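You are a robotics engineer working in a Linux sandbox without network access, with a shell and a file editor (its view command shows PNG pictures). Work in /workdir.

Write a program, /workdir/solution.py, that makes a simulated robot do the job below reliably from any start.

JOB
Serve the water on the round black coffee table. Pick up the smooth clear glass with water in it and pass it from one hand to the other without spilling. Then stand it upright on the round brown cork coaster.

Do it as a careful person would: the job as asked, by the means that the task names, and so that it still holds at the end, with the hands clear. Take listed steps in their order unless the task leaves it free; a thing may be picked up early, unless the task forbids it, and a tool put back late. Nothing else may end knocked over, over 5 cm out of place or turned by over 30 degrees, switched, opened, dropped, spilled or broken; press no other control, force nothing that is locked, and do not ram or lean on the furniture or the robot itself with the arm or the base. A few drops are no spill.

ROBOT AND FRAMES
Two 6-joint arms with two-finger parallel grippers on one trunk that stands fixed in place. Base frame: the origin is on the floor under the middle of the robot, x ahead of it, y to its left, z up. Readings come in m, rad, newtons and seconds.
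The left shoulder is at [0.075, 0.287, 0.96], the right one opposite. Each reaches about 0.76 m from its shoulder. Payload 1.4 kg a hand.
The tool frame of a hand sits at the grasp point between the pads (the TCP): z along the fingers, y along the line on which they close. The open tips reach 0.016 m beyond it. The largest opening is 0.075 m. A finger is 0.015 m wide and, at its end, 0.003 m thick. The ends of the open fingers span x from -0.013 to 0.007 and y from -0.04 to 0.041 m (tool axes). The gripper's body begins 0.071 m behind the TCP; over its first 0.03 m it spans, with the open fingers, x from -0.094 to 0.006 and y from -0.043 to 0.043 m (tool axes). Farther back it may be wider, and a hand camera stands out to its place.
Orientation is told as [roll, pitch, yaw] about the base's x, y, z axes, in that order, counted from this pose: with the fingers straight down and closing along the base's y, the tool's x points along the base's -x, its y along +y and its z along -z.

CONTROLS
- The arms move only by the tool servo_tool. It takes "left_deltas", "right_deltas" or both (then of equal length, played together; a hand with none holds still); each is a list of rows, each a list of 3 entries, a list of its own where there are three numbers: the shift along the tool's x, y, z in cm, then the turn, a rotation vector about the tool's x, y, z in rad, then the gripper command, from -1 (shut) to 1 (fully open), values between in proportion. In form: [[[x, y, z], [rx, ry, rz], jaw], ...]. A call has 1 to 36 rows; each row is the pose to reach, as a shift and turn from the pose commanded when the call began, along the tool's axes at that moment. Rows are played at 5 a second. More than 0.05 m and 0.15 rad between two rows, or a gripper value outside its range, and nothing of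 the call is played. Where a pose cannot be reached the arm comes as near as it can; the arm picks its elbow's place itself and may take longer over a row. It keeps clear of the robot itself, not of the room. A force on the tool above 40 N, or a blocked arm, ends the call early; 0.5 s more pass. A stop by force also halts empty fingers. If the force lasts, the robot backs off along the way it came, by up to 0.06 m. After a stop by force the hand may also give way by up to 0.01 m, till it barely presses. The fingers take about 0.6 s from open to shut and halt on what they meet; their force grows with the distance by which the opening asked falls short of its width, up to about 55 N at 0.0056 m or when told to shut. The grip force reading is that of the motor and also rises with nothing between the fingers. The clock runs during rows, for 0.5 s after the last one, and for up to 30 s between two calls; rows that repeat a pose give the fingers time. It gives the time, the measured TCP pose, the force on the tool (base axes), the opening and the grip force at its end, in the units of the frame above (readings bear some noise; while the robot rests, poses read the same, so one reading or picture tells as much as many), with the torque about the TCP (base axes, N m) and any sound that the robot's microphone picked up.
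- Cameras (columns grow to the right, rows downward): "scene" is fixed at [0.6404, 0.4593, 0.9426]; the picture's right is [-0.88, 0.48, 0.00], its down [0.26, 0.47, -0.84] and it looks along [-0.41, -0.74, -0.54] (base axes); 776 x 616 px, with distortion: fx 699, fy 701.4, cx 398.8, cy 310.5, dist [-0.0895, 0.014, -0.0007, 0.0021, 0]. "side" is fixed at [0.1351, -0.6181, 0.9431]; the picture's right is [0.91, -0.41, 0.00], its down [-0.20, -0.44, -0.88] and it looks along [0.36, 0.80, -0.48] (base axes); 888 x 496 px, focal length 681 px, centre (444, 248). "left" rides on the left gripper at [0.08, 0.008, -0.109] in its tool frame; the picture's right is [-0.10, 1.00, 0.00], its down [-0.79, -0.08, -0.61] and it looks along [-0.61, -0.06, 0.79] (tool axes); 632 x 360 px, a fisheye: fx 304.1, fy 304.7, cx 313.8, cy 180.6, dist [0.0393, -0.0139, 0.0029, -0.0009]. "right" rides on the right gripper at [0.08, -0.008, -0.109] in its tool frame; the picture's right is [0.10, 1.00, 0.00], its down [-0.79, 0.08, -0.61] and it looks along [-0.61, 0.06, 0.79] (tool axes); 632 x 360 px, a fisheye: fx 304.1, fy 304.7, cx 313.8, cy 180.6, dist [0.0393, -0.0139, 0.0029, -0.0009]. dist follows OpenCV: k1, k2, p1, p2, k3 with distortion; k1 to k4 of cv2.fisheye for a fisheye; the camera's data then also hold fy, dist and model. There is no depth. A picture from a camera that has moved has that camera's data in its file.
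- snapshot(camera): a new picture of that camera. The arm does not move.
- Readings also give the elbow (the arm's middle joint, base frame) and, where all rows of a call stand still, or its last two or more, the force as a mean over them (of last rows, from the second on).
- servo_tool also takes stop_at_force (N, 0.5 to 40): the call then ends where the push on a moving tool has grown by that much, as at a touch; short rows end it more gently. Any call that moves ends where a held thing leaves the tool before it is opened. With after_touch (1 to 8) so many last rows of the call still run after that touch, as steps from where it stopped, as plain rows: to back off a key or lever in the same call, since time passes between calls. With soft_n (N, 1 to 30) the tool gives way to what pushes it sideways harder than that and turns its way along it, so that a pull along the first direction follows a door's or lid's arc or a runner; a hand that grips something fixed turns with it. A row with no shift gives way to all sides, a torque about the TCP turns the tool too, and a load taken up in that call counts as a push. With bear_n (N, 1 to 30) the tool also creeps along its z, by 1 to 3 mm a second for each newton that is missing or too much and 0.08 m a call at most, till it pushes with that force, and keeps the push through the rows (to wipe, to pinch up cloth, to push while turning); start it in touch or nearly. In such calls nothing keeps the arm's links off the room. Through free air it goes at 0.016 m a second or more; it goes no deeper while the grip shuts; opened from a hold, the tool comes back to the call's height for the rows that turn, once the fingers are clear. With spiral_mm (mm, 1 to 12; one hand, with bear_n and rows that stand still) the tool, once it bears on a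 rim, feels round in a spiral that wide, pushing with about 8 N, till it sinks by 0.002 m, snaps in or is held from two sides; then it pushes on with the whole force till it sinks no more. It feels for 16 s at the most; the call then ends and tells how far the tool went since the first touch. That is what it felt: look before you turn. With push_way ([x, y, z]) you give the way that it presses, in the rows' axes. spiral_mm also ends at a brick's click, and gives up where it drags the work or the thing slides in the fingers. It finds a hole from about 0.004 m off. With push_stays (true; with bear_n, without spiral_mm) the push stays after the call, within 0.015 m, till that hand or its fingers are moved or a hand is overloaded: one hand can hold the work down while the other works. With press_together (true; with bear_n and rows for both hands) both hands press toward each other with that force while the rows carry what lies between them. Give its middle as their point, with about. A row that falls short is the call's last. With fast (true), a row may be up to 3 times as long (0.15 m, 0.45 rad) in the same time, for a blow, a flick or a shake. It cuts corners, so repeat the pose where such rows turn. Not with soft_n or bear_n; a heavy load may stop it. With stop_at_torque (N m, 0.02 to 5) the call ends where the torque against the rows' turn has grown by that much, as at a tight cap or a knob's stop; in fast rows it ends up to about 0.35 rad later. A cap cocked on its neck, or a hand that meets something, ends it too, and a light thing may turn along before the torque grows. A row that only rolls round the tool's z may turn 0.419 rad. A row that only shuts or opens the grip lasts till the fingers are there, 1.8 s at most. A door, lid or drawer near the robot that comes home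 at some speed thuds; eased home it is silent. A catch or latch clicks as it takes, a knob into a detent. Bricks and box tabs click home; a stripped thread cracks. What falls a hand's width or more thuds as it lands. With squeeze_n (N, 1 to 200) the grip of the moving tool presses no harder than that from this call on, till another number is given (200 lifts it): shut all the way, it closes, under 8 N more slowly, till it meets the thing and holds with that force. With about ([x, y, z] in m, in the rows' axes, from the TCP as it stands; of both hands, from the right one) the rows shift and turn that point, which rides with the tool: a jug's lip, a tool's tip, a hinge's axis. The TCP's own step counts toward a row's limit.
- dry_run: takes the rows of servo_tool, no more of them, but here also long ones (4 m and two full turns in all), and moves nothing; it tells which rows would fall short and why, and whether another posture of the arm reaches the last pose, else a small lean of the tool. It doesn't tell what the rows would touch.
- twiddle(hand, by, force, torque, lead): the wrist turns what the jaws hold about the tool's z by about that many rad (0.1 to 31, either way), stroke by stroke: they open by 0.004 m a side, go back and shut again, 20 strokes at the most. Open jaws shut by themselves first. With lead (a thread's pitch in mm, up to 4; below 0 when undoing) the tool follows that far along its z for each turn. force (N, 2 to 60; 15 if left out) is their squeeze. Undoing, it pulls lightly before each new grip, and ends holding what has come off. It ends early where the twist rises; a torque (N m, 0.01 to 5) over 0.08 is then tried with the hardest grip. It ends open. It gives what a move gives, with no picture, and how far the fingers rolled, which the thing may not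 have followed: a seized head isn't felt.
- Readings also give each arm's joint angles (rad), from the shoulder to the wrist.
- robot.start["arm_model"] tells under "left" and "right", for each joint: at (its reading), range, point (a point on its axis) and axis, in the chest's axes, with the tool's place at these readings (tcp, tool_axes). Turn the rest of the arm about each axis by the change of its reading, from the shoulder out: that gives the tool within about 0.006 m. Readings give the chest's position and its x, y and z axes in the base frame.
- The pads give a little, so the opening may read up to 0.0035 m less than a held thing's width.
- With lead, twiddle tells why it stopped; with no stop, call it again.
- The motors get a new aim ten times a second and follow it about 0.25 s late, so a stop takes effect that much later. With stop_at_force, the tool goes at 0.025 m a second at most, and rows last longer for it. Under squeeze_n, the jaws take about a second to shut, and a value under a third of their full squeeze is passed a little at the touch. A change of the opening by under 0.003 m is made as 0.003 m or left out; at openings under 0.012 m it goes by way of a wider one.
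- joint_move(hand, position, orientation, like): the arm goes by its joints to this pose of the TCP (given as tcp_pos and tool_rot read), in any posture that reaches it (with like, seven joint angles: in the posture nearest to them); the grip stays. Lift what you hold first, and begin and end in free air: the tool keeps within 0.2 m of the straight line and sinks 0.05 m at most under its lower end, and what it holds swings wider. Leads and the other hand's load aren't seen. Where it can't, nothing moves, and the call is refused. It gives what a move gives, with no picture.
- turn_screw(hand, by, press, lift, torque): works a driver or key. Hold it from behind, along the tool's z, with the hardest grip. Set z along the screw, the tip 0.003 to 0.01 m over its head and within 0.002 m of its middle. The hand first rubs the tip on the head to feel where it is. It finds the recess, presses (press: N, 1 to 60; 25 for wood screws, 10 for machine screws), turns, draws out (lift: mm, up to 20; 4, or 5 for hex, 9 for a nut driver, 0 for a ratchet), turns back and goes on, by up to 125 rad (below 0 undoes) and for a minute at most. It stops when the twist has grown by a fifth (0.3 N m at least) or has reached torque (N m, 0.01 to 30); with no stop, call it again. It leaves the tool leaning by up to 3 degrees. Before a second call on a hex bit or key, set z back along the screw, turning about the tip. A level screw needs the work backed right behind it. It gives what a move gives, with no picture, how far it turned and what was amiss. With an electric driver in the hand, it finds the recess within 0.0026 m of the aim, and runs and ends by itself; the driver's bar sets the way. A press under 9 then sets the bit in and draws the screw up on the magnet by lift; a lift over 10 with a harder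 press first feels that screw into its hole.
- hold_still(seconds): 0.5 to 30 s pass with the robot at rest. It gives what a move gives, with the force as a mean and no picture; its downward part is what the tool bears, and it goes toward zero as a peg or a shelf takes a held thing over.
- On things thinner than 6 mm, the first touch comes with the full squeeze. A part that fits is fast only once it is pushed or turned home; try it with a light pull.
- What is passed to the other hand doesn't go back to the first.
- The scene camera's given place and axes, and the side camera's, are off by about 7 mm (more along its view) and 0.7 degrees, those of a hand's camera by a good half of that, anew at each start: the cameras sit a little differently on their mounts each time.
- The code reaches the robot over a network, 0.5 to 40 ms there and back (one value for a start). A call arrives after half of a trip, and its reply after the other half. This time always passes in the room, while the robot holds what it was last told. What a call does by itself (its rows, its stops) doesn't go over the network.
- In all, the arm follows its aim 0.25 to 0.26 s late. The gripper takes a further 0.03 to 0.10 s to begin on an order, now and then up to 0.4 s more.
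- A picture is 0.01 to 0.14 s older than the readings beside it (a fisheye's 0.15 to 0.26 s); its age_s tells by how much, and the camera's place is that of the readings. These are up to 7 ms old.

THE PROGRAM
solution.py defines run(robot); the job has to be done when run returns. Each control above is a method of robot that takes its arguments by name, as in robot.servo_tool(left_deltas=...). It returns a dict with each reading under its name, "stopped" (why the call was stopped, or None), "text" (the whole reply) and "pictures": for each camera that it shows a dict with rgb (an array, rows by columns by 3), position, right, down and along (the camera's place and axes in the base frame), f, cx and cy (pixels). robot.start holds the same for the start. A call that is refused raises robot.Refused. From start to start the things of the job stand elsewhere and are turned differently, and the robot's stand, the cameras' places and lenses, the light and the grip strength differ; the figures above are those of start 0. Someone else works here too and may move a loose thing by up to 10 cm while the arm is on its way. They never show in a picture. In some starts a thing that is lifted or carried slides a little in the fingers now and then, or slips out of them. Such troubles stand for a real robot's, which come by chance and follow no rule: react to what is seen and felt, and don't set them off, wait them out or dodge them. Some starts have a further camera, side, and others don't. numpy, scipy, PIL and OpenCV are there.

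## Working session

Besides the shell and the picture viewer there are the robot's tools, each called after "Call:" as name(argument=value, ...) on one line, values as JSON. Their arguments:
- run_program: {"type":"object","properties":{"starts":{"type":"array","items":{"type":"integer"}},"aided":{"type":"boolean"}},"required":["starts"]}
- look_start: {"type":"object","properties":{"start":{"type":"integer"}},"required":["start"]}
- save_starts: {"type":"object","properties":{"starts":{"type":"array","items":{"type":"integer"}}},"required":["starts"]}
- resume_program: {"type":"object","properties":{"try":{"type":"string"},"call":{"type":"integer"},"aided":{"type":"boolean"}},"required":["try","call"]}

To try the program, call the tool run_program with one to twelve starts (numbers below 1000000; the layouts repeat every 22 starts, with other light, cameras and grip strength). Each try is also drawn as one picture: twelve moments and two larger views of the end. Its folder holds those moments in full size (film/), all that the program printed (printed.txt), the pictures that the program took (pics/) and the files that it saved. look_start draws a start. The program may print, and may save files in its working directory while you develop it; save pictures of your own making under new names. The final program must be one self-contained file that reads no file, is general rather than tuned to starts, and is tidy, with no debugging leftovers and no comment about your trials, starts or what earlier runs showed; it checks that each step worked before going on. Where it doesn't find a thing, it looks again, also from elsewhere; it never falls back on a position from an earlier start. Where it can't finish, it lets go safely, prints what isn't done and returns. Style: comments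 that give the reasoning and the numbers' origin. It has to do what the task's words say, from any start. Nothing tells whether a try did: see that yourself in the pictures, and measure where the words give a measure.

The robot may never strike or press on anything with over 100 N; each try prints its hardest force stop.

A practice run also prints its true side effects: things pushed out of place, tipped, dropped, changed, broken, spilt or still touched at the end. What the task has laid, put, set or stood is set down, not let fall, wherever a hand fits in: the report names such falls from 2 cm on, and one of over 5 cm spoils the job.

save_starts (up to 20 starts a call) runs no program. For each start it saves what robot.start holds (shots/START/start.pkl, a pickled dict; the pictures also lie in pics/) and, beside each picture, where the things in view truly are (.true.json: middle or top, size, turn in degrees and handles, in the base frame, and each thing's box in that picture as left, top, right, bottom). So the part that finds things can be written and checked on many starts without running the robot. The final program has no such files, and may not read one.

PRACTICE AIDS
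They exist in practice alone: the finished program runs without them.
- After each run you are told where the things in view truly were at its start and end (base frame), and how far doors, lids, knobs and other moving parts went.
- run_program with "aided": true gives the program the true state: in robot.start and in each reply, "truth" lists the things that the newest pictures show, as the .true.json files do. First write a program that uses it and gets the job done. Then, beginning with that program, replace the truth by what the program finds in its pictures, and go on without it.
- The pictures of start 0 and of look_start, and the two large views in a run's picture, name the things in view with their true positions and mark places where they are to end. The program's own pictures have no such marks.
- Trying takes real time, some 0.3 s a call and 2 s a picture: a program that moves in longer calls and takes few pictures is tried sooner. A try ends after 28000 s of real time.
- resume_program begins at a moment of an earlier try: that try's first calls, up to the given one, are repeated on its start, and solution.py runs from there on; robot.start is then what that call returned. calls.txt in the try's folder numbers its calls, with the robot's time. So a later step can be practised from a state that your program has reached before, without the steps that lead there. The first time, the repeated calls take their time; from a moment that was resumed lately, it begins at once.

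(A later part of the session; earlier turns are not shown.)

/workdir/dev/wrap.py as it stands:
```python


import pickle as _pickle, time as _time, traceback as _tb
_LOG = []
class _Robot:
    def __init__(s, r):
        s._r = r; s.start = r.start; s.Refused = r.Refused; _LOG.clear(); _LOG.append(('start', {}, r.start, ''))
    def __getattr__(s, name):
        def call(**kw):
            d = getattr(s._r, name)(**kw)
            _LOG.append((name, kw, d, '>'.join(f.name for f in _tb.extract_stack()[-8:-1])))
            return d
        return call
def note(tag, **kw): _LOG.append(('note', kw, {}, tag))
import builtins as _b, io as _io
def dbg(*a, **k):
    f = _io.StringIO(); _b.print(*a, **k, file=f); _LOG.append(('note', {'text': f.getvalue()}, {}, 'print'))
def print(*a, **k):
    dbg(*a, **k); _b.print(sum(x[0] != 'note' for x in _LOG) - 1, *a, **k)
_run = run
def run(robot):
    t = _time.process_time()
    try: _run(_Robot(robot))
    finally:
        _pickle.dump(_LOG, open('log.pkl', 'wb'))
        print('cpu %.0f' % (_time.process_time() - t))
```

```bash
cd /workdir; ls dev; wc -l dev/p*.py solution.py
```

```text
an1.py
an2.py
an3.py
an4.py
an5.py
an6.py
an7.py
an8.py
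build.sh
common.py
e1.py
e2.py
e3.py
e4.py
e5.py
e6.py
e7.py
e8.py
e9.py
edit.py
ehead.py
explib.py
fit_err.py
fit_finger.py
kin.py
lib.py
lib_old.py
looks.py
p1_base.py
p2_rims.py
p3_fit.py
p4_hand.py
p5_job.py
pr.py
sfm.py
sheet.py
shows.py
shows2.py
shows3.py
t_both.py
t_cal.py
t_cube.py
t_dry.py
t_dry2.py
t_fit.py
t_fit2.py
t_lat.py
t_mock.py
t_moved.py
t_obs.py
t_plan.py
t_rim.py
txt.py
v1
wrap.py
   350 dev/p1_base.py
   105 dev/p2_rims.py
    83 dev/p3_fit.py
   243 dev/p4_hand.py
   375 dev/p5_job.py
     6 dev/pr.py
  1182 solution.py
  2344 total
```

```bash
cd /workdir/dev; cat build.sh; cat p1_base.py; cat p4_hand.py
```

```text
#!/bin/sh
cd /workdir/dev
cat p1_base.py p2_rims.py p3_fit.py p4_hand.py p5_job.py > lib.py
if [ "$1" = final ]; then grep -v '#DEV' lib.py > ../solution.py; else cat lib.py wrap.py > ../solution.py; fi
echo "def note(*a,**k): pass
dbg=print" >> lib.py
python -m py_compile ../solution.py
"""Serve a glass of water: pick it up, pass it to the other hand, stand it on the coaster.

The glass is 73 mm wide and the jaws open 75 mm, while cameras and joint readings are off by several millimetres
and degrees. So the program first looks at the table from four poses and works these errors out. Then:

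1. One hand grips the glass from the side and carries it low over the table toward the coaster.
2. The other hand pinches the far wall from above, the only part that the first hand leaves free.
3. The first hand backs out; the second stands the glass on the coaster and withdraws.
4. Both hands look at the result.

The glass is measured in the pictures after every step. Whatever goes wrong raises a Setback: the glass is put
down, the table is looked over anew, and the job goes on from what is found.

Lengths are in m and angles in rad, in the base frame, unless a comment says otherwise.
"""

import itertools
from collections import namedtuple
from dataclasses import dataclass, replace

import cv2
import numpy as np
from scipy.spatial.transform import Rotation

# Measured sizes of the things. Where they stand is always found in the pictures.
TABLE_TOP, TABLE_RADIUS = 0.425, 0.2525
COASTER_TOP, COASTER_RADIUS = TABLE_TOP + 0.006, 0.05
GLASS_HEIGHT, GLASS_RADIUS, FOOT_RADIUS = 0.118, 0.037, 0.029
RIM_RADIUS = 0.0347  # to the middle of the wall, where the rim shows as a thin line

SIDES = ("left", "right")
MIRROR = {"left": 1, "right": -1}
JOINTS = [0, 1, 3, 4, 5, 6]  # of an arm's seven readings, the third has no motor
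UP = np.array([0.0, 0.0, 1.0])
FINGERS_DOWN = np.diag([-1.0, 1.0, -1.0])  # the tool's axes at zero roll, pitch and yaw


# ---------------------------------------------------------------------------------------------------- geometry

def unit(vectors):
    return vectors / (np.linalg.norm(vectors, axis=-1, keepdims=True) + 1e-12)


def turn(rotation_vector):
    return Rotation.from_rotvec(rotation_vector).as_matrix()


def rotvec(matrix):
    return Rotation.from_matrix(matrix).as_rotvec()


def wrapped(angle):
    return (angle + np.pi) % (2 * np.pi) - np.pi


def level(heading):
    """The level unit vector with this heading."""
    return np.stack([np.cos(heading), np.sin(heading), 0.0 * heading], -1)


def bearing(vector):
    return np.arctan2(vector[1], vector[0])


def span(one, other):
    """Distance as seen from above."""
    return np.linalg.norm((one - other)[..., :2], axis=-1)


def at_height(point, z):
    return np.array([point[0], point[1], z])


def tool_axes(heading, lean):
    """Axes of a tool whose fingers lean from straight down toward the heading, and close along a level line."""
    return turn(heading * UP) @ turn([0.0, -lean, 0.0]) @ FINGERS_DOWN


def read_pose(reading, side):
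    axes = Rotation.from_euler("xyz", reading[f"{side}_tool_rot"]).as_matrix() @ FINGERS_DOWN
    return np.array(reading[f"{side}_tcp_pos"]), axes


def read_joints(reading, side):
    return np.array(reading[f"{side}_joint angles"])[JOINTS]


class Linkage:
    """The kinematics of an arm whose joints truly stand `offsets` beyond their readings."""

    def __init__(self, start, side, offsets):
        model = start["arm_model"][side]
        chest = np.array(start["chest position"])
        self.offsets = offsets
        self.home = np.array(model["at"])[JOINTS]
        self.axes = unit(np.array(model["axis"])[JOINTS])
        self.points = np.array(model["point"])[JOINTS] + chest
        self.tcp = np.array(model["tcp"]) + chest
        self.tool = read_pose(start, side)[1]
        # Commands stay just inside the joints' ranges. Plans leave room for corrections on top of that: most at
        # the stretched elbow and the wrist's side bend, where a small shift of the tool takes a large turn.
        self.ends = np.array(model["range"])[JOINTS].T + [[0.02], [-0.02]]
        self.low = self.ends[0] + [0.02, 0.02, 0.25, 0.06, 0.2, 0.02]
        self.high = self.ends[1] - [0.02, 0.02, 0.02, 0.02, 0.2, 0.02]

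    def chain(self, angles):
        """TCP, tool axes, and each joint's axis and place, for one or many sets of joint angles."""
        rotation, shift, axes, points = np.eye(3) + 0 * angles[..., :1, None], 0.0, [], []
        for axis, point, angle in zip(self.axes, self.points, np.moveaxis(angles - self.home, -1, 0)):
            axes.append(rotation @ axis)
            points.append(rotation @ point + shift)
            rotation = rotation @ turn(angle[..., None] * axis)
            shift = points[-1] - rotation @ point
        return rotation @ self.tcp + shift, rotation @ self.tool, np.array(axes), np.array(points)

    def forward(self, joints):
        """True TCP, tool axes and Jacobian (shift of the TCP, then turn) at these readings."""
        tcp, tool, axes, points = self.chain(joints + self.offsets)
        return tcp, tool, np.moveaxis(np.concatenate([np.cross(axes, tcp - points), axes], -1), 0, -1)

    def inverse(self, tcp, tool, near):
        """Readings that come nearest to these true poses, and their room to the joints' ends (< 0: out of reach)."""
        joints = np.broadcast_to(near, np.shape(tcp)[:-1] + (6,))
        weight = np.repeat([1.0, 0.1], 3)[:, None]  # a turn counts by how far it moves a point 0.1 m off
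        for _ in range(25):
            here, here_tool, jacobian = self.forward(joints)
            error = weight * np.concatenate([tcp - here, rotvec(tool @ here_tool.mT)], -1)[..., None]
            if np.abs(error).max() < 1e-5:
                break
            jacobian = weight * jacobian
            for _ in range(2):  # damped least squares; the second time without the joints that press on an end
                step = np.linalg.solve(jacobian.mT @ jacobian + 1e-4 * np.eye(6), jacobian.mT @ error)[..., 0]
                free = np.where(step < 0, joints > self.low, joints < self.high)
                jacobian = jacobian * free[..., None, :]
            step /= np.maximum(1.0, np.abs(step).max(-1, keepdims=True) / 0.4)
            joints = np.clip(joints + step, self.low, self.high)
        room = np.minimum(joints - self.low, self.high - joints).min(-1)
        return joints, room - 10 * np.linalg.norm(error, axis=(-1, -2))


# ----------------------------------------------------------------------------------------------------- cameras

class Camera:
    """Where a camera truly is. `error` holds its shift and turn on the mount, then its arm's joint offsets."""

    def __init__(self, start, name):
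        data = start["pictures"][name]
        self.name = name
        self.position = np.array(data["position"], float)
        self.axes = Rotation.from_matrix(np.array([data["right"], data["down"], data["along"]]).T).as_matrix()
        # `spread` is the size of the errors by the robot's description: about 7 mm and 0.7 degrees for a fixed
        # camera, half of that on a hand, and a few degrees in the arm.
        if name in SIDES:
            self.error, self.spread = np.zeros(12), np.repeat([0.004, 0.006, 0.04], [3, 3, 6])
            self.linkage = Linkage(start, name, self.error[6:])
            tcp, tool = read_pose(start, name)
            self.position, self.axes = tool.T @ (self.position - tcp), tool.T @ self.axes
        else:
            self.error, self.spread = np.zeros(6), np.repeat([0.008, 0.012], 3)
            self.linkage = None


class View:
    """One picture. `play` is the little by which the joints stood off their constant offsets just then."""

    def __init__(self, camera, data, reading):
        self.camera, self.data = camera, data
        self.rgb = data["rgb"].astype(np.float32)
        self.play = np.zeros(6)
        if camera.linkage:
            self.joints = read_joints(reading, camera.name)
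            self.opening = reading[f"{camera.name}_gripper_width"]
        self.update()

    def update(self):
        """Work out the pose, and how it shifts and turns with each of the camera's errors."""
        camera = self.camera
        self.position, self.axes = camera.position + camera.error[:3], turn(camera.error[3:6]) @ camera.axes
        self.jacobian = np.eye(6)
        if camera.linkage:
            self.tcp, self.tool, arm = camera.linkage.forward(self.joints + self.play)
            self.position, self.axes = self.tcp + self.tool @ self.position, self.tool @ self.axes
            self.tcp_jacobian = arm[:3].copy()
            arm[:3] += np.cross(arm[3:].T, self.position - self.tcp).T
            self.jacobian = np.c_[np.kron(np.eye(2), self.tool), arm]

    def project(self, points):
        """Pixels of points, by OpenCV's lens models. Angles are capped, so that far-off points stay outside."""
        data = self.data
        x, y, z = np.moveaxis((points - self.position) @ self.axes, -1, 0)
        k = data.get("dist", np.zeros(5))
        if data.get("model") == "fisheye":
            across = np.hypot(x, y) + 1e-12
            angle = np.minimum(np.arctan2(across, z), 1.6)
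            scale = angle * np.polyval([*k[::-1], 1.0], angle ** 2) / across
            x, y = x * scale, y * scale
        else:
            z = np.maximum(z, 0.7 * np.hypot(x, y) + 1e-6)
            x, y = x / z, y / z
            r2 = x * x + y * y
            scale = np.polyval([k[4], k[1], k[0], 1.0], r2)
            x, y = (x * scale + 2 * k[2] * x * y + k[3] * (r2 + 2 * x * x),
                    y * scale + 2 * k[3] * x * y + k[2] * (r2 + 2 * y * y))
        return np.stack([data["f"] * x + data["cx"], data.get("fy", data["f"]) * y + data["cy"]], -1)

    def inside(self, pixels):
        return ((pixels > 1) & (pixels < np.array(self.rgb.shape[1::-1]) - 2)).all(-1)


def sample(image, pixels):
    pixels = pixels.astype(np.float32)
    return cv2.remap(image, pixels[..., 0], pixels[..., 1], cv2.INTER_LINEAR, borderMode=cv2.BORDER_REPLICATE)


def blurred(image, sigma):
    return cv2.GaussianBlur(image, (0, 0), sigma)


# ------------------------------------------------------------------------------------------------- calibration

# The straight edges of a shut finger as its hand's camera sees them: from, to, outward. Measured in mm, tool axes.
FINGER_EDGES = np.array([[(6.2, 20.9, -45.0), (5.7, 7.7, -12.3), (0, 1, 0)],
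                         [(5.7, 7.7, -12.3), (5.3, 3.0, 15.8), (0, 1, 0)],
                         [(-7.6, 0.4, 16.2), (-39.6, 1.5, -22.8), (0, -1, 0)]]) / 1000


def pixel_normals(view, points, along, outward):
    """Pixels of points on an edge that runs `along`, and the picture's directions across it, toward `outward`."""
    pixels = view.project(points)
    tangent = unit(view.project(points + 1e-4 * along) - pixels)
    normals = tangent[..., ::-1] * [1, -1]
    sign = np.sign(np.sum((view.project(points + 1e-4 * outward) - pixels) * normals, -1, keepdims=True))
    return pixels, normals * sign


def finger_outline(opening):
    """Points on both fingers' edges, with the directions along and outward (tool axes)."""
    share = np.linspace(0.1, 0.9, 10)[:, None, None]
    first, last, outward = np.moveaxis(FINGER_EDGES, 1, 0)
    one = np.array(np.broadcast_arrays(first + share * (last - first) + [0, opening / 2, 0],
                                       unit(last - first), unit(outward))).reshape(3, -1, 3)
    return np.concatenate([one, one * [1, -1, 1]], axis=1)


def finger_edges(views):
    """Outline points of the fingers, the pixels at which they show in one hand's pictures, and the normals there."""
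    view = views[0]
    # In the mean picture the background fades, and the dark fingers stay sharp.
    image = blurred(np.log(np.mean([each.rgb[..., 0] for each in views], 0) + 8), 0.7)
    local, along, outward = finger_outline(view.opening)
    points = view.tcp + local @ view.tool.T
    normals = pixel_normals(view, points, along @ view.tool.T, outward @ view.tool.T)[1]
    # First the outline as a whole, for camera shifts of up to four times their spread; then each point by itself.
    shifts = np.array(list(itertools.product(np.arange(-0.015, 0.0151, 0.001), repeat=3))) - view.camera.error[:3]
    pixels = view.project(points - (shifts @ view.tool.T)[:, None])
    step = sample(image, pixels + 1.5 * normals) - sample(image, pixels - 1.5 * normals)
    pixels = pixels[np.tanh(step / 0.3).mean(1).argmax()]
    offsets = np.arange(-3, 3.01, 0.1)
    line = pixels[:, None] + offsets[:, None] * normals[:, None]
    image = np.exp(image)
    step = sample(image, line + normals[:, None]) - sample(image, line - normals[:, None])
    good = step.max(1) > 8  # grey levels: more than grain
    return local[good], (pixels + offsets[step.argmax(1), None] * normals)[good], normals[good]


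def disc_edges(view, centre, radius, is_cork, reach):
    """The same for the edge of a level disc, sought within `reach` px; the points are counted from its centre.

    Both discs have an edge from dark to a warm, light colour: the black table against the wooden floor around it,
    and the cork against the table.
    """
    out = level(np.linspace(0, 2 * np.pi, 40 if is_cork else 120, endpoint=False))
    points = centre + radius * out
    # Toward the camera a disc's side wall shows. The cork's fades half way down; the table's hides the edge.
    facing = np.sum((view.position - points) * out, 1) > 0
    if is_cork:
        points[facing, 2] -= (COASTER_TOP - TABLE_TOP) / 2
    pixels, normals = pixel_normals(view, points, np.cross(UP, out), -out if is_cork else out)
    offsets = np.arange(-reach - 4, reach + 4.01, 0.2)
    line = pixels[:, None] + offsets[:, None] * normals[:, None]
    colour = sample(view.rgb, line)
    red = colour[..., 0]
    dark, light = red[:, :-40], colour[:, 40:]  # 4 px before and behind each place
    fits = ((dark < 0.5 * light[..., 0]) & (light[..., 0] > 1.25 * light[..., 2]) & (light[..., 0] > 60)
            & view.inside(line[:, :-40]) & view.inside(line[:, 40:]))
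    step = (red[:, 25:-15] - red[:, 15:-25]) * fits  # from 1 px before to 1 px behind
    offsets = offsets[20:-20]
    best = (step * (1 - 0.5 * (offsets / reach) ** 2 * (reach > 4))).argmax(1)  # a wide search prefers near edges
    good = (step.max(1) > 20) & (is_cork | ~facing)
    return points[good] - centre, (pixels + offsets[best, None] * normals)[good], normals[good]


def edge_rows(view, points, seen, normals):
    """How far (px) the seen edges lie from the points; and their slopes by the points' shift and the camera's pose."""
    pixels = view.project(points)
    slope = np.sum((view.project(points + 1e-5 * np.eye(3)[:, None]) - pixels) * normals, -1).T / 1e-5
    return np.sum((seen - pixels) * normals, 1), slope, np.c_[-slope, np.cross(slope, points - view.position)]


def improve(unknowns, terms):
    """One least-squares step on the unknown arrays, in place. A term is (miss, weight, (unknown, slope), ...)."""
< truncated lines 309-327 >
...each of the shrinking `reaches` (px).
    """
    cameras = list(dict.fromkeys(view.camera for view in views))
    unknowns = [camera.error for camera in cameras] + [view.play for view in views] + [disc[0] for disc in discs]
    own_views = [[view for view in views if view.camera is camera] for camera in cameras if camera.linkage]
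    fingers = [(own[0], *finger_edges(own)) for own in own_views]
    for reach in reaches:
        edges = [(view, disc[0], *disc_edges(view, *disc, reach)) for view in views for disc in discs]
        for tolerance in (reach, reach / 2, reach / 4):  # edges that miss by more than this count for little
            # What is known beforehand: the errors' sizes, a play of about 0.1 degree, and the discs' heights.
            terms = [(-camera.error, 1 / camera.spread, (camera.error, np.eye(len(camera.error))))
                     for camera in cameras]
            terms += [(-view.play, 1 / 0.002, (view.play, np.eye(6))) for view in views]
            terms += [(np.zeros(1), 1e6, (disc[0], UP)) for disc in discs]
            for view, centre, offsets, seen, normals in edges:
                miss, slope, twist = edge_rows(view, centre + offsets, seen, normals)
                slopes = [(centre, slope), (view.camera.error, twist @ view.jacobian)]
                if view.camera.linkage:
                    slopes.append((view.play, twist @ view.jacobian[:, 6:]))
                terms.append((miss, 1 / max(1.0, tolerance) / (1 + (miss / tolerance) ** 2), *slopes))
            for view, local, seen, normals in fingers:
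                error = view.camera.error
                miss, _, twist = edge_rows(view, view.tcp + local @ view.tool.T, seen, normals)
                by_mount = twist @ view.jacobian * np.repeat([1, 0], 6)
                terms.append((miss, 1 / (1 + (miss / tolerance) ** 2), (error, by_mount)))
                # Whatever the joints' offsets are, together they move the TCP by some millimetres only.
                by_joints = np.c_[np.zeros((3, 6)), view.tcp_jacobian]
                terms.append((-by_joints @ error, 1 / 0.005, (error, by_joints)))
            improve(unknowns, terms)
            for view in views:
                view.update()


# -------------------------------------------------------------------------------------------------------- grips

@dataclass(frozen=True, eq=False)
class Stance:
    """How a hand stands to the upright glass: x along the hand's heading, z up, from the middle of the foot."""
    offset: np.ndarray   # of the TCP
    tool: np.ndarray     # the tool's axes
    way_out: tuple = ()  # two shifts: just clear of the glass, and higher than all rims
    jaw: float = 1.0     # the gripper's command on the way in and out
    widths: tuple = ()   # between these openings the shut fingers have the glass

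    def pose(self, foot, heading, shift=0.0):
        spin = turn(np.multiply.outer(heading, UP))
        return foot + spin @ (self.offset + shift), spin @ self.tool


# Round the glass where its wall is upright, above the centre of its weight. At a lean of 70 degrees the camera
# under the hand clears the table by 2 cm, and the gripper's body leaves the far half of the rim free.
SIDE_GRIP = Stance(np.array([-0.005, 0.0, 0.078]), tool_axes(0.0, np.radians(70)),
                   way_out=((-0.045, 0.0, 0.0), (-0.08, 0.0, 0.12)), widths=(0.062, 0.0745))


def rim_pinch(side, lean):
    """One finger inside the wall and one outside, on the hand's own side of the glass; `lean` is in degrees.

    With the TCP 22 mm under the rim the pads lie wholly on the wall and the tip stays above the water. The small
    shift along x keeps the slanted pads centred on the wall's curve. The jaws come 34 mm open and shut to about 7.
    """
    offset = np.array([0.0003 * (lean - 32), 0.032 * MIRROR[side], GLASS_HEIGHT - 0.022])
    return Stance(offset, tool_axes(0.0, np.radians(lean)),
                  way_out=((0.0, 0.0, 0.06), (-0.02, 0.0, 0.1)), jaw=-0.1, widths=(0.0012, 0.016))


# From these the free hand's camera has the whole glass in view, with the hand well above every rim.
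LOOKOUTS = [Stance(np.array([-distance, 0.0, 0.27]), tool_axes(0.0, np.radians(lean)))
            for distance, lean in ((0.22, 30), (0.16, 20), (0.28, 40))]


# --------------------------------------------------------------------------------------------- moving the arms

# Measured traits of the soft joints, from the shoulder to the wrist: how far (rad) each trails its command through
# friction, and how far it gives under the full glass for each metre of lever.
FRICTION = np.array([2.8, 10.0, 4.0, 3.5, 5.0, 4.5]) / 1000
SAG = np.repeat([0.038, 0.3], 3)
WEIGHT_HEIGHT = 0.042  # the centre of the full glass's weight, over its foot

# Balls that enclose an open hand (x, y, z in the tool's axes and radius, in mm): finger, body, wrist and camera.
HAND_BALLS = np.array([(-3, 40, 8, 12), (-15, 45, -25, 22), (-15, 38, -60, 24), (-70, 38, -60, 24),
                       (-44, 0, -100, 50), (-44, 0, -170, 55), (40, 0, -122, 12), (86, 8, -117, 18)]) / 1000
HAND_BALLS = np.r_[HAND_BALLS, HAND_BALLS * [1, -1, 1, 1]]
FOREARM_RADIUS = 0.06
BEAM = ([-1.0, -1.0, 0.765], [0.165, 1.0, 0.885])  # the box round the shoulder beam that the robot keeps its arms off


class Setback(Exception):
    """A step did not work out."""


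def clearance(centres, radii, obstacles):
    """The least gap between each set of balls and the obstacles."""
    return np.min([np.maximum(span(centres, top) - radius - 0.002, centres[..., 2] - top[2]) - radii
                   for top, radius, _ in obstacles], (0, 2))  # a wall reaches 2 mm beyond the middle of its rim


class Hand:
    """One arm. `joints` is what it reads, `aim` what it should read, and `command` what it is told to that end."""

    def __init__(self, camera, start):
        self.side, self.linkage = camera.name, camera.linkage
        self.shoulder = self.linkage.points[0]
        self.pinches = [rim_pinch(self.side, lean) for lean in (25, 33, 42)]  # the steepest holds best
        self.joints = self.aim = self.command = read_joints(start, self.side)
        self.lead = self.trim = np.zeros(6)  # added to the aim against friction, and against what error remains
        self.jaw, self.load = 1.0, 0.0       # load: the share of the glass's weight that the hand bears
        self.grip = self.hold = None         # its stance to the glass: as meant, and as last seen
        self.held_back_at = []

    def pose(self):
        return self.linkage.forward(self.joints)[:2]

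    def aimed_pose(self):
        return self.linkage.forward(self.aim)[:2]

    def glass(self):
        """Foot and axis of the held glass, and the hand's heading."""
        tcp, tool = self.pose()
        frame = tool @ self.hold.tool.T
        return tcp - frame @ self.hold.offset, frame[:, 2], bearing(frame[:, 0])

    def saw_glass(self, rim, axis):
        """Take in where the held glass is; return how far its rim is from where it was meant to be (stance axes)."""
        tcp, tool = self.pose()
        ahead = unit(np.cross(tool[:, 1], axis))
        frame = np.array([ahead, np.cross(axis, ahead), axis])
        self.hold = replace(self.hold, offset=frame @ (tcp - rim) + GLASS_HEIGHT * UP, tool=frame @ tool)
        return self.grip.tool @ tool.T @ (rim - tcp) + self.grip.offset - GLASS_HEIGHT * UP

    def carrying(self):
        """The stance to the held glass's foot in which the hand keeps the lean it gripped with."""
        return replace(self.grip, offset=self.grip.tool @ self.hold.tool.T @ self.hold.offset)

    def sag(self):
        """How much more the joints have to be told in order to bear the glass."""
        if not self.hold:
            return 0.0
        _, tool, jacobian = self.linkage.forward(self.aim)
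        weight_at = tool @ self.hold.tool.T @ (WEIGHT_HEIGHT * UP - self.hold.offset)
        return SAG * (np.r_[UP, np.cross(weight_at, UP)] @ jacobian)

    def rows(self, path, load):
        """Rows for servo_tool that take the aim along a path of joint readings while the load changes evenly."""
        commands = []
        for joints, share in zip(path, np.linspace(self.load, load, len(path) + 1)[1:]):
            self.lean_into(joints - self.aim)
            self.aim = joints
            commands.append(np.clip(joints + self.lead + self.trim + share * self.sag(), *self.linkage.ends))
        origin, axes = self.linkage.chain(self.command)[:2]
        tcps, tools = self.linkage.chain(np.array(commands))[:2]
        self.command, self.load = commands[-1], load
        return [[shift.tolist(), spin.tolist(), self.jaw]
                for shift, spin in zip(100 * (tcps - origin) @ axes, rotvec(axes.T @ tools))]

    def lean_into(self, motion):
        """Friction turns round as soon as a joint does; the gain of 10 only softens that jump."""
        self.lead = np.clip(self.lead + 10 * motion, -FRICTION, FRICTION)

    def correct(self):
        """Make up for the joints' miss, unless it is under 1 mm at arm's length; never by enough to press hard."""
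        miss = self.aim - self.joints
        miss *= np.abs(miss) > 0.0015
        self.trim = np.clip(self.trim + miss, -0.04, 0.04)
        self.lean_into(miss)

    def start_afresh(self, was_stopped):
        """Go on from where a call broke off. After a stop, the robot has made the measured pose its command."""
        self.aim, self.lead, self.trim = self.joints, np.zeros(6), np.zeros(6)
        self.command = self.joints + (0.0 if was_stopped else self.load * self.sag())

    def ease(self, tcps, tools, obstacles):
        """A mark for each pose: below 0 it cannot be taken, and 1 leaves room to spare.

        That is 0.12 rad to the joints' ends, 3 cm to the obstacles and the shoulder beam, and 0.4 rad to any
        posture in which the arm was held back before.
        """
        joints, room = self.linkage.inverse(tcps, tools, self.linkage.home)
        elbow, wrist = self.linkage.chain(joints)[3][2:4]
        centres = np.concatenate([tcps[:, None] + HAND_BALLS[:, :3] @ tools.mT, np.linspace(elbow, wrist, 5, axis=1)], 1)
        radii = np.r_[HAND_BALLS[:, 3], [FOREARM_RADIUS] * 5]
        off_beam = (np.linalg.norm(centres - np.clip(centres, *BEAM), axis=-1) - radii).min(1)
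        marks = [room / 0.12, clearance(centres, radii, obstacles) / 0.03, off_beam / 0.03]
        marks += [(np.abs(joints - posture).max(1) - 0.1) / 0.3 for posture in self.held_back_at]
        return np.minimum(np.min(marks, 0), 1.0)


class Body:
    """All calls to the robot, in true poses."""

    def __init__(self, robot):
        self.robot, self.reading = robot, robot.start
        self.cameras = {name: Camera(robot.start, name) for name in robot.start["pictures"]}
        self.hands = [Hand(self.cameras[side], robot.start) for side in SIDES]

    def other(self, hand):
        return next(other for other in self.hands if other is not hand)

    def read(self, reading):
        self.reading = reading
        for hand in self.hands:
            hand.joints = read_joints(reading, hand.side)
        note('state', **{h.side: dict(cmd=h.command, aim=h.aim, err=self.cameras[h.side].error.copy(), load=h.load, trim=h.trim, hold=h.hold and (h.hold.offset, h.hold.tool)) for h in self.hands})  #DEV

    def holds(self, hand):
        low, high = hand.hold.widths
        return low < self.reading[f"{hand.side}_gripper_width"] < high

    def send(self, paths, loads=None):
        """Play each hand's path of joint readings. Return why the robot stopped, and the hands that fell short."""
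        rows = {f"{hand.side}_deltas": hand.rows(path, loads[hand] if loads else hand.load)
                for hand, path in paths.items()}
        try:
            self.read(self.robot.servo_tool(**rows))
        except self.robot.Refused:
            stopped, short = None, list(paths)
        else:
            stopped = self.reading["stopped"]
            # Sag and friction together stay under 0.06 rad; twice that means that something held the arm back.
            short = [hand for hand in paths if f"{hand.side} hand out of reach" in self.reading["text"]
                     or np.abs(hand.aim - hand.joints).max() > 0.12]
        if stopped or short:
            for hand in paths:
                hand.start_afresh(stopped)
        return stopped, short

    def play(self, paths, loads=None):
        origins = {hand: hand.aim for hand in paths}
        stopped, short = self.send(paths, loads)
        if stopped:
            raise Setback(stopped)
        if short:
            for hand in short:
                hand.held_back_at.append(hand.joints)
            # At the limit hardly any move is allowed, but the way back is known to be free.
            self.send({hand: np.linspace(hand.aim, origins[hand], len(paths[hand]))[1:] for hand in paths})
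            raise Setback(f"the {short[0].side} arm did not get where it was sent")

    def move(self, goals, speed):
        """Take each hand in a straight line to its (TCP, tool axes), easing in and out so that no water slops."""
        lines = {}
        for hand, (tcp, tool) in goals.items():
            here, here_tool = hand.aimed_pose()
            lines[hand] = here, here_tool, tcp - here, rotvec(tool @ here_tool.T)
        # A turn counts by the way of the wrist, 0.2 m off. There are 5 rows a second, 36 to a call, and the easing
        # curve's top speed is 1.5 times its mean. The last row repeats the goal.
        length = max(max(np.linalg.norm(shift), 0.2 * np.linalg.norm(spin)) for _, _, shift, spin in lines.values())
        count = min(35, 2 + int(1.5 * 5 * length / speed))
        share = np.minimum(1, np.arange(1, count + 2) / count)[:, None]
        share = share * share * (3 - 2 * share)
        self.play({hand: hand.linkage.inverse(here + share * shift, turn(share * spin) @ tool, hand.aim)[0]
                   for hand, (here, tool, shift, spin) in lines.items()})

    def stay(self, hands, rows, loads=None):
        self.play({hand: [hand.aim] * rows for hand in hands}, loads)

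    def settle(self, hand):
        for _ in range(2):
            hand.correct()
            self.stay([hand], 2)

    def set_jaw(self, hand, jaw):
        hand.jaw = jaw
        self.stay([hand], 4)  # the fingers take 0.6 s, and may begin 0.5 s late

    def shift_weight(self, loads):
        """Let the hands take up or give off the glass's weight within a second, so that no arm drops or jumps."""
        self.stay(loads, 5, loads)

    def look(self, names=None):
        self.read(self.robot.hold_still(seconds=0.5))  # a picture is up to 0.26 s older than the readings
        note('look', errs={c: self.cameras[c].error.copy() for c in self.cameras})  #DEV
        return [View(self.cameras[name], self.robot.snapshot(camera=name)["pictures"][name], self.reading)
                for name in names or self.cameras]
```

```bash
cd /workdir/dev; sed -n 1,330p p5_job.py
```

```text
# ------------------------------------------------------------------------------------------------------ the job

TRAVEL, CARRY, CREEP = 0.13, 0.06, 0.025  # top speeds (m/s): in free air, with the water, and close to a touch
GAP = 0.04         # under the carried glass: clear of table and coaster, and low enough to land upright from
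HIGH_GAP = 0.15    # over every rim, where no way leads between the vessels
MAX_SLIDE = 0.012  # half the depth of the pinch, and about the room between the two hands at the pass
ON_COASTER = COASTER_RADIUS - FOOT_RADIUS - 0.006  # the whole foot is on the cork, with 6 mm for the measurement
OFF_COASTER = COASTER_RADIUS + FOOT_RADIUS
SURE = 0.25        # the least votes or score to believe in: half of what a thing in plain view gets
FEASIBLE = -0.1    # the least mark to go ahead with; the balls overstate the hand by about that much (3 mm)
ROUNDS = 12        # of looking and acting; without a setback the job takes two

HEADINGS = np.radians(np.arange(-140, 141, 5))
HANDY = np.array([0.45, 0.0, TABLE_TOP])             # both arms reach this spot half bent, at any lean
TRUNK = Vessel(np.array([0.0, 0.0, 0.9]), 0.1, 1.0)  # the robot's column, as an obstacle

# Poses from which a hand's camera has most of the table in view, and that differ in every joint, as calibrating
# needs: degrees round the table toward the hand's own side, distance from its middle, height, degrees of lean.
SURVEY = [(35, 0.24, 0.77, 0), (80, 0.2, 0.73, 15), (60, 0.2, 0.7, 35), (30, 0.24, 0.67, 30)]


class Job:
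    def __init__(self, robot):
        self.body = Body(robot)
        self.table = find_table([View(self.body.cameras[name], data, robot.start)
                                 for name, data in robot.start["pictures"].items()])
        self.coaster = None
        self.foot = self.axis = None  # of the glass, when it last stood
        self.refuge = None            # the last bare spot that the carried glass was over
        self.obstacles = [TRUNK]
        self.giver = self.receiver = None
        self.calibrated = self.passed = self.placed = False
        self.viewpoints = itertools.cycle([(0, 0.0), (15, 0.02), (8, -0.015)])  # each survey looks from elsewhere

    # Looking

    def survey(self):
        """Look the table over with both hands, and find the coaster, the glass and all that stands in the way."""
        body, views = self.body, []
        if not self.calibrated:
            for camera in body.cameras.values():
                camera.error[:] = 0.0
        # Within these bounds the wrists keep off the shoulder beam and all poses are in reach.
        middle = np.clip(self.table, [0.56, -0.04, 0.0], [0.6, 0.04, 0.0])
        swing, rise = next(self.viewpoints)
        for angle, distance, height, lean in SURVEY:
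            goals = {}
            for hand in body.hands:
                heading = bearing(middle) - MIRROR[hand.side] * np.radians(angle + swing)
                tcp = middle - distance * level(heading) + (height + rise) * UP
                goals[hand], hand.jaw = (tcp, tool_axes(heading, np.radians(lean))), 1.0
            body.move(goals, TRAVEL)
            views += body.look(SIDES if views else None)
        if not self.calibrated:
            # Before calibrating, edges may lie 40 px off (6 degrees); the large table draws them in first.
            self.table = find_table(views)
            discs = [(self.table, TABLE_RADIUS, False)]
            calibrate(views, discs, (40, 20))
            discs.append((find_coaster(views, self.table, blur=0.009)[0], COASTER_RADIUS, True))
            calibrate(views, discs, (16, 8, 4, 3))
        self.calibrated = False  # a calibration is kept only if all pictures then agree on the things
        self.find_things(views)
        self.calibrated = True
        note('found', g=self.foot.copy(), C=self.coaster.copy(), T=self.table.copy(), obstacles=[tuple(o) for o in self.obstacles])  #DEV

    def find_things(self, views):
        self.coaster, votes = find_coaster(views, self.table)
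        dbg('coaster', self.coaster.round(3), votes.round(2))  #DEV
        if votes < SURE:
            raise Setback("the coaster was not found")
        vessels = find_vessels(views, self.table)
        dbg([(r, t.round(3).tolist(), round(float(s), 2)) for t, r, s in vessels])  #DEV
        glass = next((vessel for vessel in vessels if vessel.radius == RIM_RADIUS), None)
        if not glass:
            raise Setback("the clear glass was not found standing on the table")
        # What was seen before and is not seen now may only be hidden, so it stays an obstacle.
        self.obstacles = [vessel for vessel in distinct(vessels + self.obstacles) if vessel is not glass]
        self.foot = self.ground(glass.top)
        self.locate(views)

    def ground(self, point):
        return at_height(point, COASTER_TOP if span(point, self.coaster) < COASTER_RADIUS else TABLE_TOP)

    def bare(self, spot):
        """Whether the glass could stand here on the table itself, with a centimetre to spare."""
        return (span(spot, self.coaster) > OFF_COASTER and span(spot, self.table) < TABLE_RADIUS - FOOT_RADIUS - 0.01
                and all(span(spot, top) > radius + GLASS_RADIUS + 0.01 for top, radius, _ in self.obstacles))

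    def locate(self, views):
        """Measure the standing glass anew. With one side on the coaster's edge it may lean by up to 10 degrees."""
        window = np.array([0.025, 0.025, 0.008])
        rim, self.axis, score = fit_glass(views, self.foot + GLASS_HEIGHT * UP, UP, -window, window, np.radians(10))
        dbg('standing', (1000 * (rim - GLASS_HEIGHT * UP - self.foot)).round(1), np.degrees(self.axis[:2]).round(1), round(score, 2))  #DEV
        if score < SURE or span(rim, self.foot) > window[0] / 2:
            raise Setback("the glass is no longer where it was seen")
        self.foot = self.ground(rim)

    def line_up(self, view):
        """Let the gripping hand's own camera say where the glass is across the fingers: no arm error enters that."""
        window = np.array([0.008, 0.008, 0.005])
        rim, axis, _ = fit_glass([view], self.foot + GLASS_HEIGHT * UP, self.axis, -window, window, np.radians(3))
        between_pads = rim - (GLASS_HEIGHT - SIDE_GRIP.offset[2]) * axis
        across = level(bearing(view.tool[:, 1]))
        dbg('sideways', (1000 * (between_pads - self.foot) @ across).round(1))  #DEV
        self.foot = self.foot + (between_pads - self.foot) @ across * across

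    def check_surroundings(self, views, glass):
        """Follow the coaster while it can be seen, and stop if a vessel stands where none did."""
        coaster, votes = find_coaster(views, self.table)
        dbg('   coaster', (1000 * (coaster - self.coaster)).round(), votes.round(2))  #DEV
        if votes > SURE:
            self.coaster = coaster
        for vessel in find_vessels(views, self.table):
            known = span(vessel.top, glass) < 0.06 or any(span(vessel.top, top) < 0.02 for top, _, _ in self.obstacles)
            if vessel.votes > SURE and not known:
                self.obstacles.insert(0, vessel)
                raise Setback("something on the table has been moved")

    def watch(self, hand):
        """Check that the hand still has the glass, and measure how it sits in the fingers."""
        views = self.body.look()
        if not self.body.holds(hand):
            raise Setback(f"the glass slipped out of the {hand.side} hand")
        foot, axis, _ = hand.glass()
        # The glass can slide down by as much as it stands over the fingers, but little in any other way.
        rim, axis, score = fit_glass(views, foot + GLASS_HEIGHT * axis, axis,
                                     [-0.014, -0.014, -0.05], [0.014, 0.014, 0.01], np.radians(11))
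        ahead, _, up = hand.saw_glass(rim, axis)
        dbg('watch', hand.side, (1000 * np.array([ahead, _, up])).round(1), np.degrees(rotvec(hand.hold.tool @ hand.grip.tool.T)).round(1), round(score, 2), 'gap %.0f' % (1000 * (hand.glass()[0][2] - TABLE_TOP)))  #DEV
        if self.bare(rim):
            self.refuge = self.ground(rim)
        # Deeper in the fingers the glass is held as well as before, but the other hand can no longer come in.
        if -up > MAX_SLIDE or (-ahead > MAX_SLIDE and not self.receiver.hold):
            raise Setback(f"the glass has slid in the {hand.side} hand")
        self.check_surroundings(views, rim)

    # Planning

    def rate(self, hand, stances, foot, headings):
        """For each heading, the best of the stances and its mark, the ways in and out included."""
        marks = np.array([np.min([hand.ease(*stance.pose(foot, headings, shift), self.obstacles)
                                  for shift in (0.0, *stance.way_out)], 0) for stance in stances])
        marks = np.minimum(marks, marks / (1 + 3 * np.arange(len(stances))[:, None]))  # later ones are stopgaps
        # A straight wrist is best. A hand that points outward has its forearm in the other arm's way.
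        inward = -MIRROR[hand.side] * wrapped(headings - bearing(foot - hand.shoulder))
        return [stances[i] for i in marks.argmax(0)], marks.max(0) - np.where(inward > 0, 0.1, 3.0) * inward ** 2

    def choose(self, hand, stances, foot, headings=HEADINGS):
        """The best stance and heading for a glass at `foot`, and their mark."""
        best, marks = self.rate(hand, stances, foot, headings)
        index = marks.argmax()
        return best[index], headings[index], marks[index]

    def watcher_goal(self, busy, foot, heading):
        """Where the free hand looks on from: on its own side, and far enough round for a second line of sight."""
        hand, foot = self.body.other(busy), at_height(foot, TABLE_TOP)
        headings = heading - MIRROR[hand.side] * np.radians(np.arange(80, 181, 5))
        stance, heading, _ = self.choose(hand, LOOKOUTS, foot, headings)
        return {hand: stance.pose(foot, heading)}

    def plan_pass(self):
        """The spot of the pass, the giver's heading there, and the receiver's pinch.

        The pinch is the weaker hold, so the pass is made over the coaster, or beside it if the arms need that.
        """
        pinch = self.choose(self.receiver, self.receiver.pinches, self.coaster + GAP / 2 * UP)[0]
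        beside = [self.coaster + (OFF_COASTER + 0.01) * level(bearing(place - self.coaster))
                  for place in (HANDY, self.table)]
        square = MIRROR[self.giver.side] * np.pi / 2
        options = []
        for spot, worth in zip([self.coaster, *beside, HANDY], (1.0, 0.4, 0.4, 0.1)):
            marks = np.minimum(self.rate(self.giver, [SIDE_GRIP], spot + GAP * UP, HEADINGS)[1],
                               self.rate(self.receiver, [pinch], spot + GAP / 2 * UP, HEADINGS + square)[1])
            options.append((min(marks.max(), worth * marks.max()), spot, HEADINGS[marks.argmax()]))
        mark, spot, heading = max(options, key=lambda option: option[0])
        dbg('pass', [round(float(o[0]), 2) for o in options], spot.round(3), np.degrees(heading).round(), np.degrees(np.arccos(-pinch.tool[2, 2])).round())  #DEV
        if mark < FEASIBLE:
            raise Setback("there is no room for both hands")
        return spot, heading, pinch

    def route(self, hand, spot, heading):
        """Stops (foot, heading) on the way to the spot: straight if there is room, else in a bow, else over the top."""
        foot, _, first_heading = hand.glass()
        length = span(foot, spot)
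        # A stop every 8 cm, and two at the coaster's edge, on which a glass that has slid down would catch.
        remaining = np.array([0.41, 0.33, 0.25, 0.17, 0.09, 0.045])
        shares = np.r_[1 - remaining[remaining < length - 0.025] / length, 1.0]
        headings = first_heading + shares * wrapped(heading - first_heading)
        aside = unit(np.cross(UP, spot - foot))
        options = []
        for gap, bow in itertools.product((GAP, HIGH_GAP), (0.0, 0.04, -0.04, 0.1, -0.1)):
            feet = foot + shares[:, None] * (spot - foot) + (4 * bow * shares * (1 - shares))[:, None] * aside
            feet[:, 2] = TABLE_TOP + gap
            # Full marks for 2 cm between the glass and other vessels, and 4 cm from its middle to the table's edge.
            mark = min(hand.ease(*hand.carrying().pose(feet, headings), self.obstacles).min(),
                       clearance(feet[None] + GLASS_RADIUS * UP, GLASS_RADIUS, self.obstacles)[0] / 0.02,
                       (TABLE_RADIUS - span(feet, self.table).max()) / 0.04)
            options.append((mark - 3 * abs(bow) - 0.8 * (gap > GAP), feet))
        return list(zip(max(options, key=lambda option: option[0])[1], headings))

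    # Doing

    def pick_up(self, hand, stances):
        body = self.body
        grip, heading, mark = self.choose(hand, stances, self.foot)
        dbg('pick', hand.side, np.degrees(heading).round(), round(mark, 2), np.degrees(np.arccos(-grip.tool[2, 2])).round())  #DEV
        if mark < FEASIBLE:
            raise Setback(f"the {hand.side} hand cannot get at the glass")
        near, above = grip.way_out
        hand.jaw = grip.jaw
        body.move({hand: grip.pose(self.foot, heading, above), **self.watcher_goal(hand, self.foot, heading)}, TRAVEL)
        views = body.look()
        self.locate(views)
        self.check_surroundings(views, self.foot)
        body.move({hand: grip.pose(self.foot, heading, near)}, CARRY)
        body.settle(hand)
        views = body.look()
        self.locate(views)
        if grip is SIDE_GRIP:
            self.line_up(next(view for view in views if view.camera.name == hand.side))
        body.move({hand: grip.pose(self.foot, heading, np.multiply(near, 0.8))}, CREEP)
        body.settle(hand)
        self.refuge, self.placed = self.foot, False
        self.close_on(hand, grip, self.foot, heading)
        body.shift_weight({hand: 1.0})
        body.move({hand: grip.pose(at_height(self.foot, TABLE_TOP + GAP), heading)}, CARRY)
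        body.settle(hand)
        self.watch(hand)

    def close_on(self, hand, grip, foot, heading):
        hand.grip = hand.hold = grip
        self.body.move({hand: grip.pose(foot, heading)}, CREEP)
        self.body.set_jaw(hand, -1.0)
        if not self.body.holds(hand):
            raise Setback(f"the {hand.side} hand did not get hold of the glass")

    def carry(self, hand, spot, last_heading):
        for foot, heading in self.route(hand, spot, last_heading):
            self.body.move({hand: hand.carrying().pose(foot, heading), **self.watcher_goal(hand, foot, heading)}, CARRY)
            self.watch(hand)

    def pass_over(self):
        body, giver, receiver = self.body, self.giver, self.receiver

        def under_rim():
            """The foot of an upright glass with the same rim: the pinch has to meet the rim, however it leans."""
            foot, axis, _ = giver.glass()
            return foot + GLASS_HEIGHT * (axis - UP)

        spot, heading, pinch = self.plan_pass()
        self.carry(giver, spot, heading)
        body.settle(giver)
        heading += MIRROR[giver.side] * np.pi / 2  # square to the giver, the pinch lands on the far wall
        near, above = pinch.way_out
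        receiver.jaw = pinch.jaw
        body.move({receiver: pinch.pose(under_rim(), heading, above)}, TRAVEL)
        body.move({receiver: pinch.pose(under_rim(), heading, near)}, CARRY)
        body.settle(receiver)
        self.watch(giver)
        body.move({receiver: pinch.pose(under_rim(), heading, near)}, CREEP)
        self.close_on(receiver, pinch, under_rim(), heading)
        self.watch(giver)  # the giver lets go only of a glass that is still in the air and deep in the pinch
        body.shift_weight({giver: 0.0, receiver: 1.0})
        self.release(giver)
        self.passed = body.holds(receiver)
        body.move(self.watcher_goal(receiver, spot, heading), TRAVEL)
        self.watch(receiver)

    def serve(self):
        hand = self.receiver
        for _ in range(3):  # the coaster may be moved meanwhile
            foot, _, heading = hand.glass()
            if span(foot, self.coaster) > COASTER_RADIUS:
                heading = self.choose(hand, [hand.hold], self.coaster)[1]
            self.carry(hand, self.coaster, heading)
            if span(hand.glass()[0], self.coaster) < COASTER_RADIUS / 2:
                self.set_down(hand, self.coaster)
                return
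        raise Setback("the glass could not be brought over the coaster")

    def set_down(self, hand, spot):
        """Right the glass, stand it on the spot and let go."""
        body = self.body
        foot, _, heading = hand.glass()
        margin = 0.012  # three times the error in the foot's measured height
        if np.linalg.norm(foot - spot) > margin:
            height = max(foot[2], COASTER_TOP + margin)
            for stop in (at_height(foot, height), at_height(spot, height), spot + margin * UP):
                body.move({hand: hand.hold.pose(stop, heading)}, CREEP)
            body.settle(hand)
        body.move({hand: hand.hold.pose(spot, heading)}, CREEP)
        # Without its lift against the weight the arm would sink by 15 mm, so the glass is sure to stand after this.
        body.shift_weight({hand: 0.0})
        dbg('sunk', (1000 * (hand.pose()[0] - hand.aimed_pose()[0])).round(1))  #DEV
        self.placed = self.passed
        self.release(hand)

    def release(self, hand):
        """Open the fingers and leave by the way they came. Fingers that have lost the glass go straight up instead."""
        spin = turn(hand.glass()[2] * UP)
        near, above = hand.grip.way_out
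        if hand.jaw == -1.0 and not self.body.holds(hand):
            near = 0.05 * UP
        else:
            self.body.set_jaw(hand, hand.grip.jaw)
        hand.load = 0.0
        tcp, tool = hand.aimed_pose()
        self.body.move({hand: (tcp + spin @ near, tool)}, CREEP)
        hand.grip = hand.hold = None
        self.body.move({hand: (tcp + spin @ above, tool)}, TRAVEL)

    def let_go(self):
        """From any state: put the glass down safely, and bring both hands up clear of the things on the table."""
        for hand in sorted(self.body.hands, key=lambda hand: hand.load):
            tcp, tool = hand.aimed_pose()
            if hand.load and self.body.holds(hand):
                onto_coaster = self.passed and span(hand.glass()[0], self.coaster) < OFF_COASTER
                self.set_down(hand, self.coaster if onto_coaster else self.refuge)
            elif hand.hold:
                self.release(hand)
            elif tcp[2] < TABLE_TOP + 0.19:  # from 0.19 m on, even the camera of a leaning hand is above the rims
                self.body.move({hand: (at_height(tcp, TABLE_TOP + 0.2), tool)}, CARRY)

    def fetch(self, hand):
        """Bring the glass by its rim to a spot where the hand can get round it."""
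        spots = [spot for spot in plane_grid(HANDY, 0.1, 0.05).reshape(-1, 3) if self.bare(spot)]
        if not spots:
            raise Setback("there is no room to grip the glass from the side")
```

```bash
cd /workdir/dev; sed -n 330,760p p5_job.py
```

```text
            raise Setback("there is no room to grip the glass from the side")
        spot = max(spots, key=lambda spot: self.choose(hand, [SIDE_GRIP], spot)[2] - 2 * span(spot, self.foot))
        dbg('fetch', spot)  #DEV
        self.pick_up(hand, hand.pinches)
        self.carry(hand, spot, self.choose(hand, [hand.hold], spot)[1])
        self.set_down(hand, spot)

    def go_on(self):
        """Do what is left of the job, from a glass that stands and has just been found."""
        if not self.giver:  # the glass goes from the hand on its side to the hand on the coaster's side
            self.giver, self.receiver = sorted(
                self.body.hands, key=lambda hand: span(hand.shoulder, self.foot) - span(hand.shoulder, self.coaster))
        if self.passed:  # it must not go back to the first hand
            self.pick_up(self.receiver, self.receiver.pinches)
            self.serve()
        elif self.choose(self.giver, [SIDE_GRIP], self.foot)[2] < FEASIBLE:
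            self.fetch(self.giver)
        else:
            self.pick_up(self.giver, [SIDE_GRIP])
            self.pass_over()
            self.serve()

    def served(self):
        """Whether the glass was set down after the pass, and is seen upright with its whole foot on the coaster."""
        return self.placed and span(self.foot, self.coaster) < ON_COASTER and self.axis[2] > np.cos(np.radians(5))


def run(robot):
    job = Job(robot)
    for _ in range(ROUNDS):
        try:
            job.let_go()
            job.survey()
            if job.served():
                print("Done: the glass was passed from hand to hand and stands on the coaster.")
                return
            job.go_on()
        except Setback as setback:
            print(f"Setback: {setback}.")
    try:
        job.let_go()
    except Setback as setback:
        print(f"Not done: the hands are not clear, since {setback}.")
    if not job.passed:
        print("Not done: the glass was not passed from one hand to the other.")
    print("Not done: the glass has not been seen standing upright on the coaster after a pass.")
```

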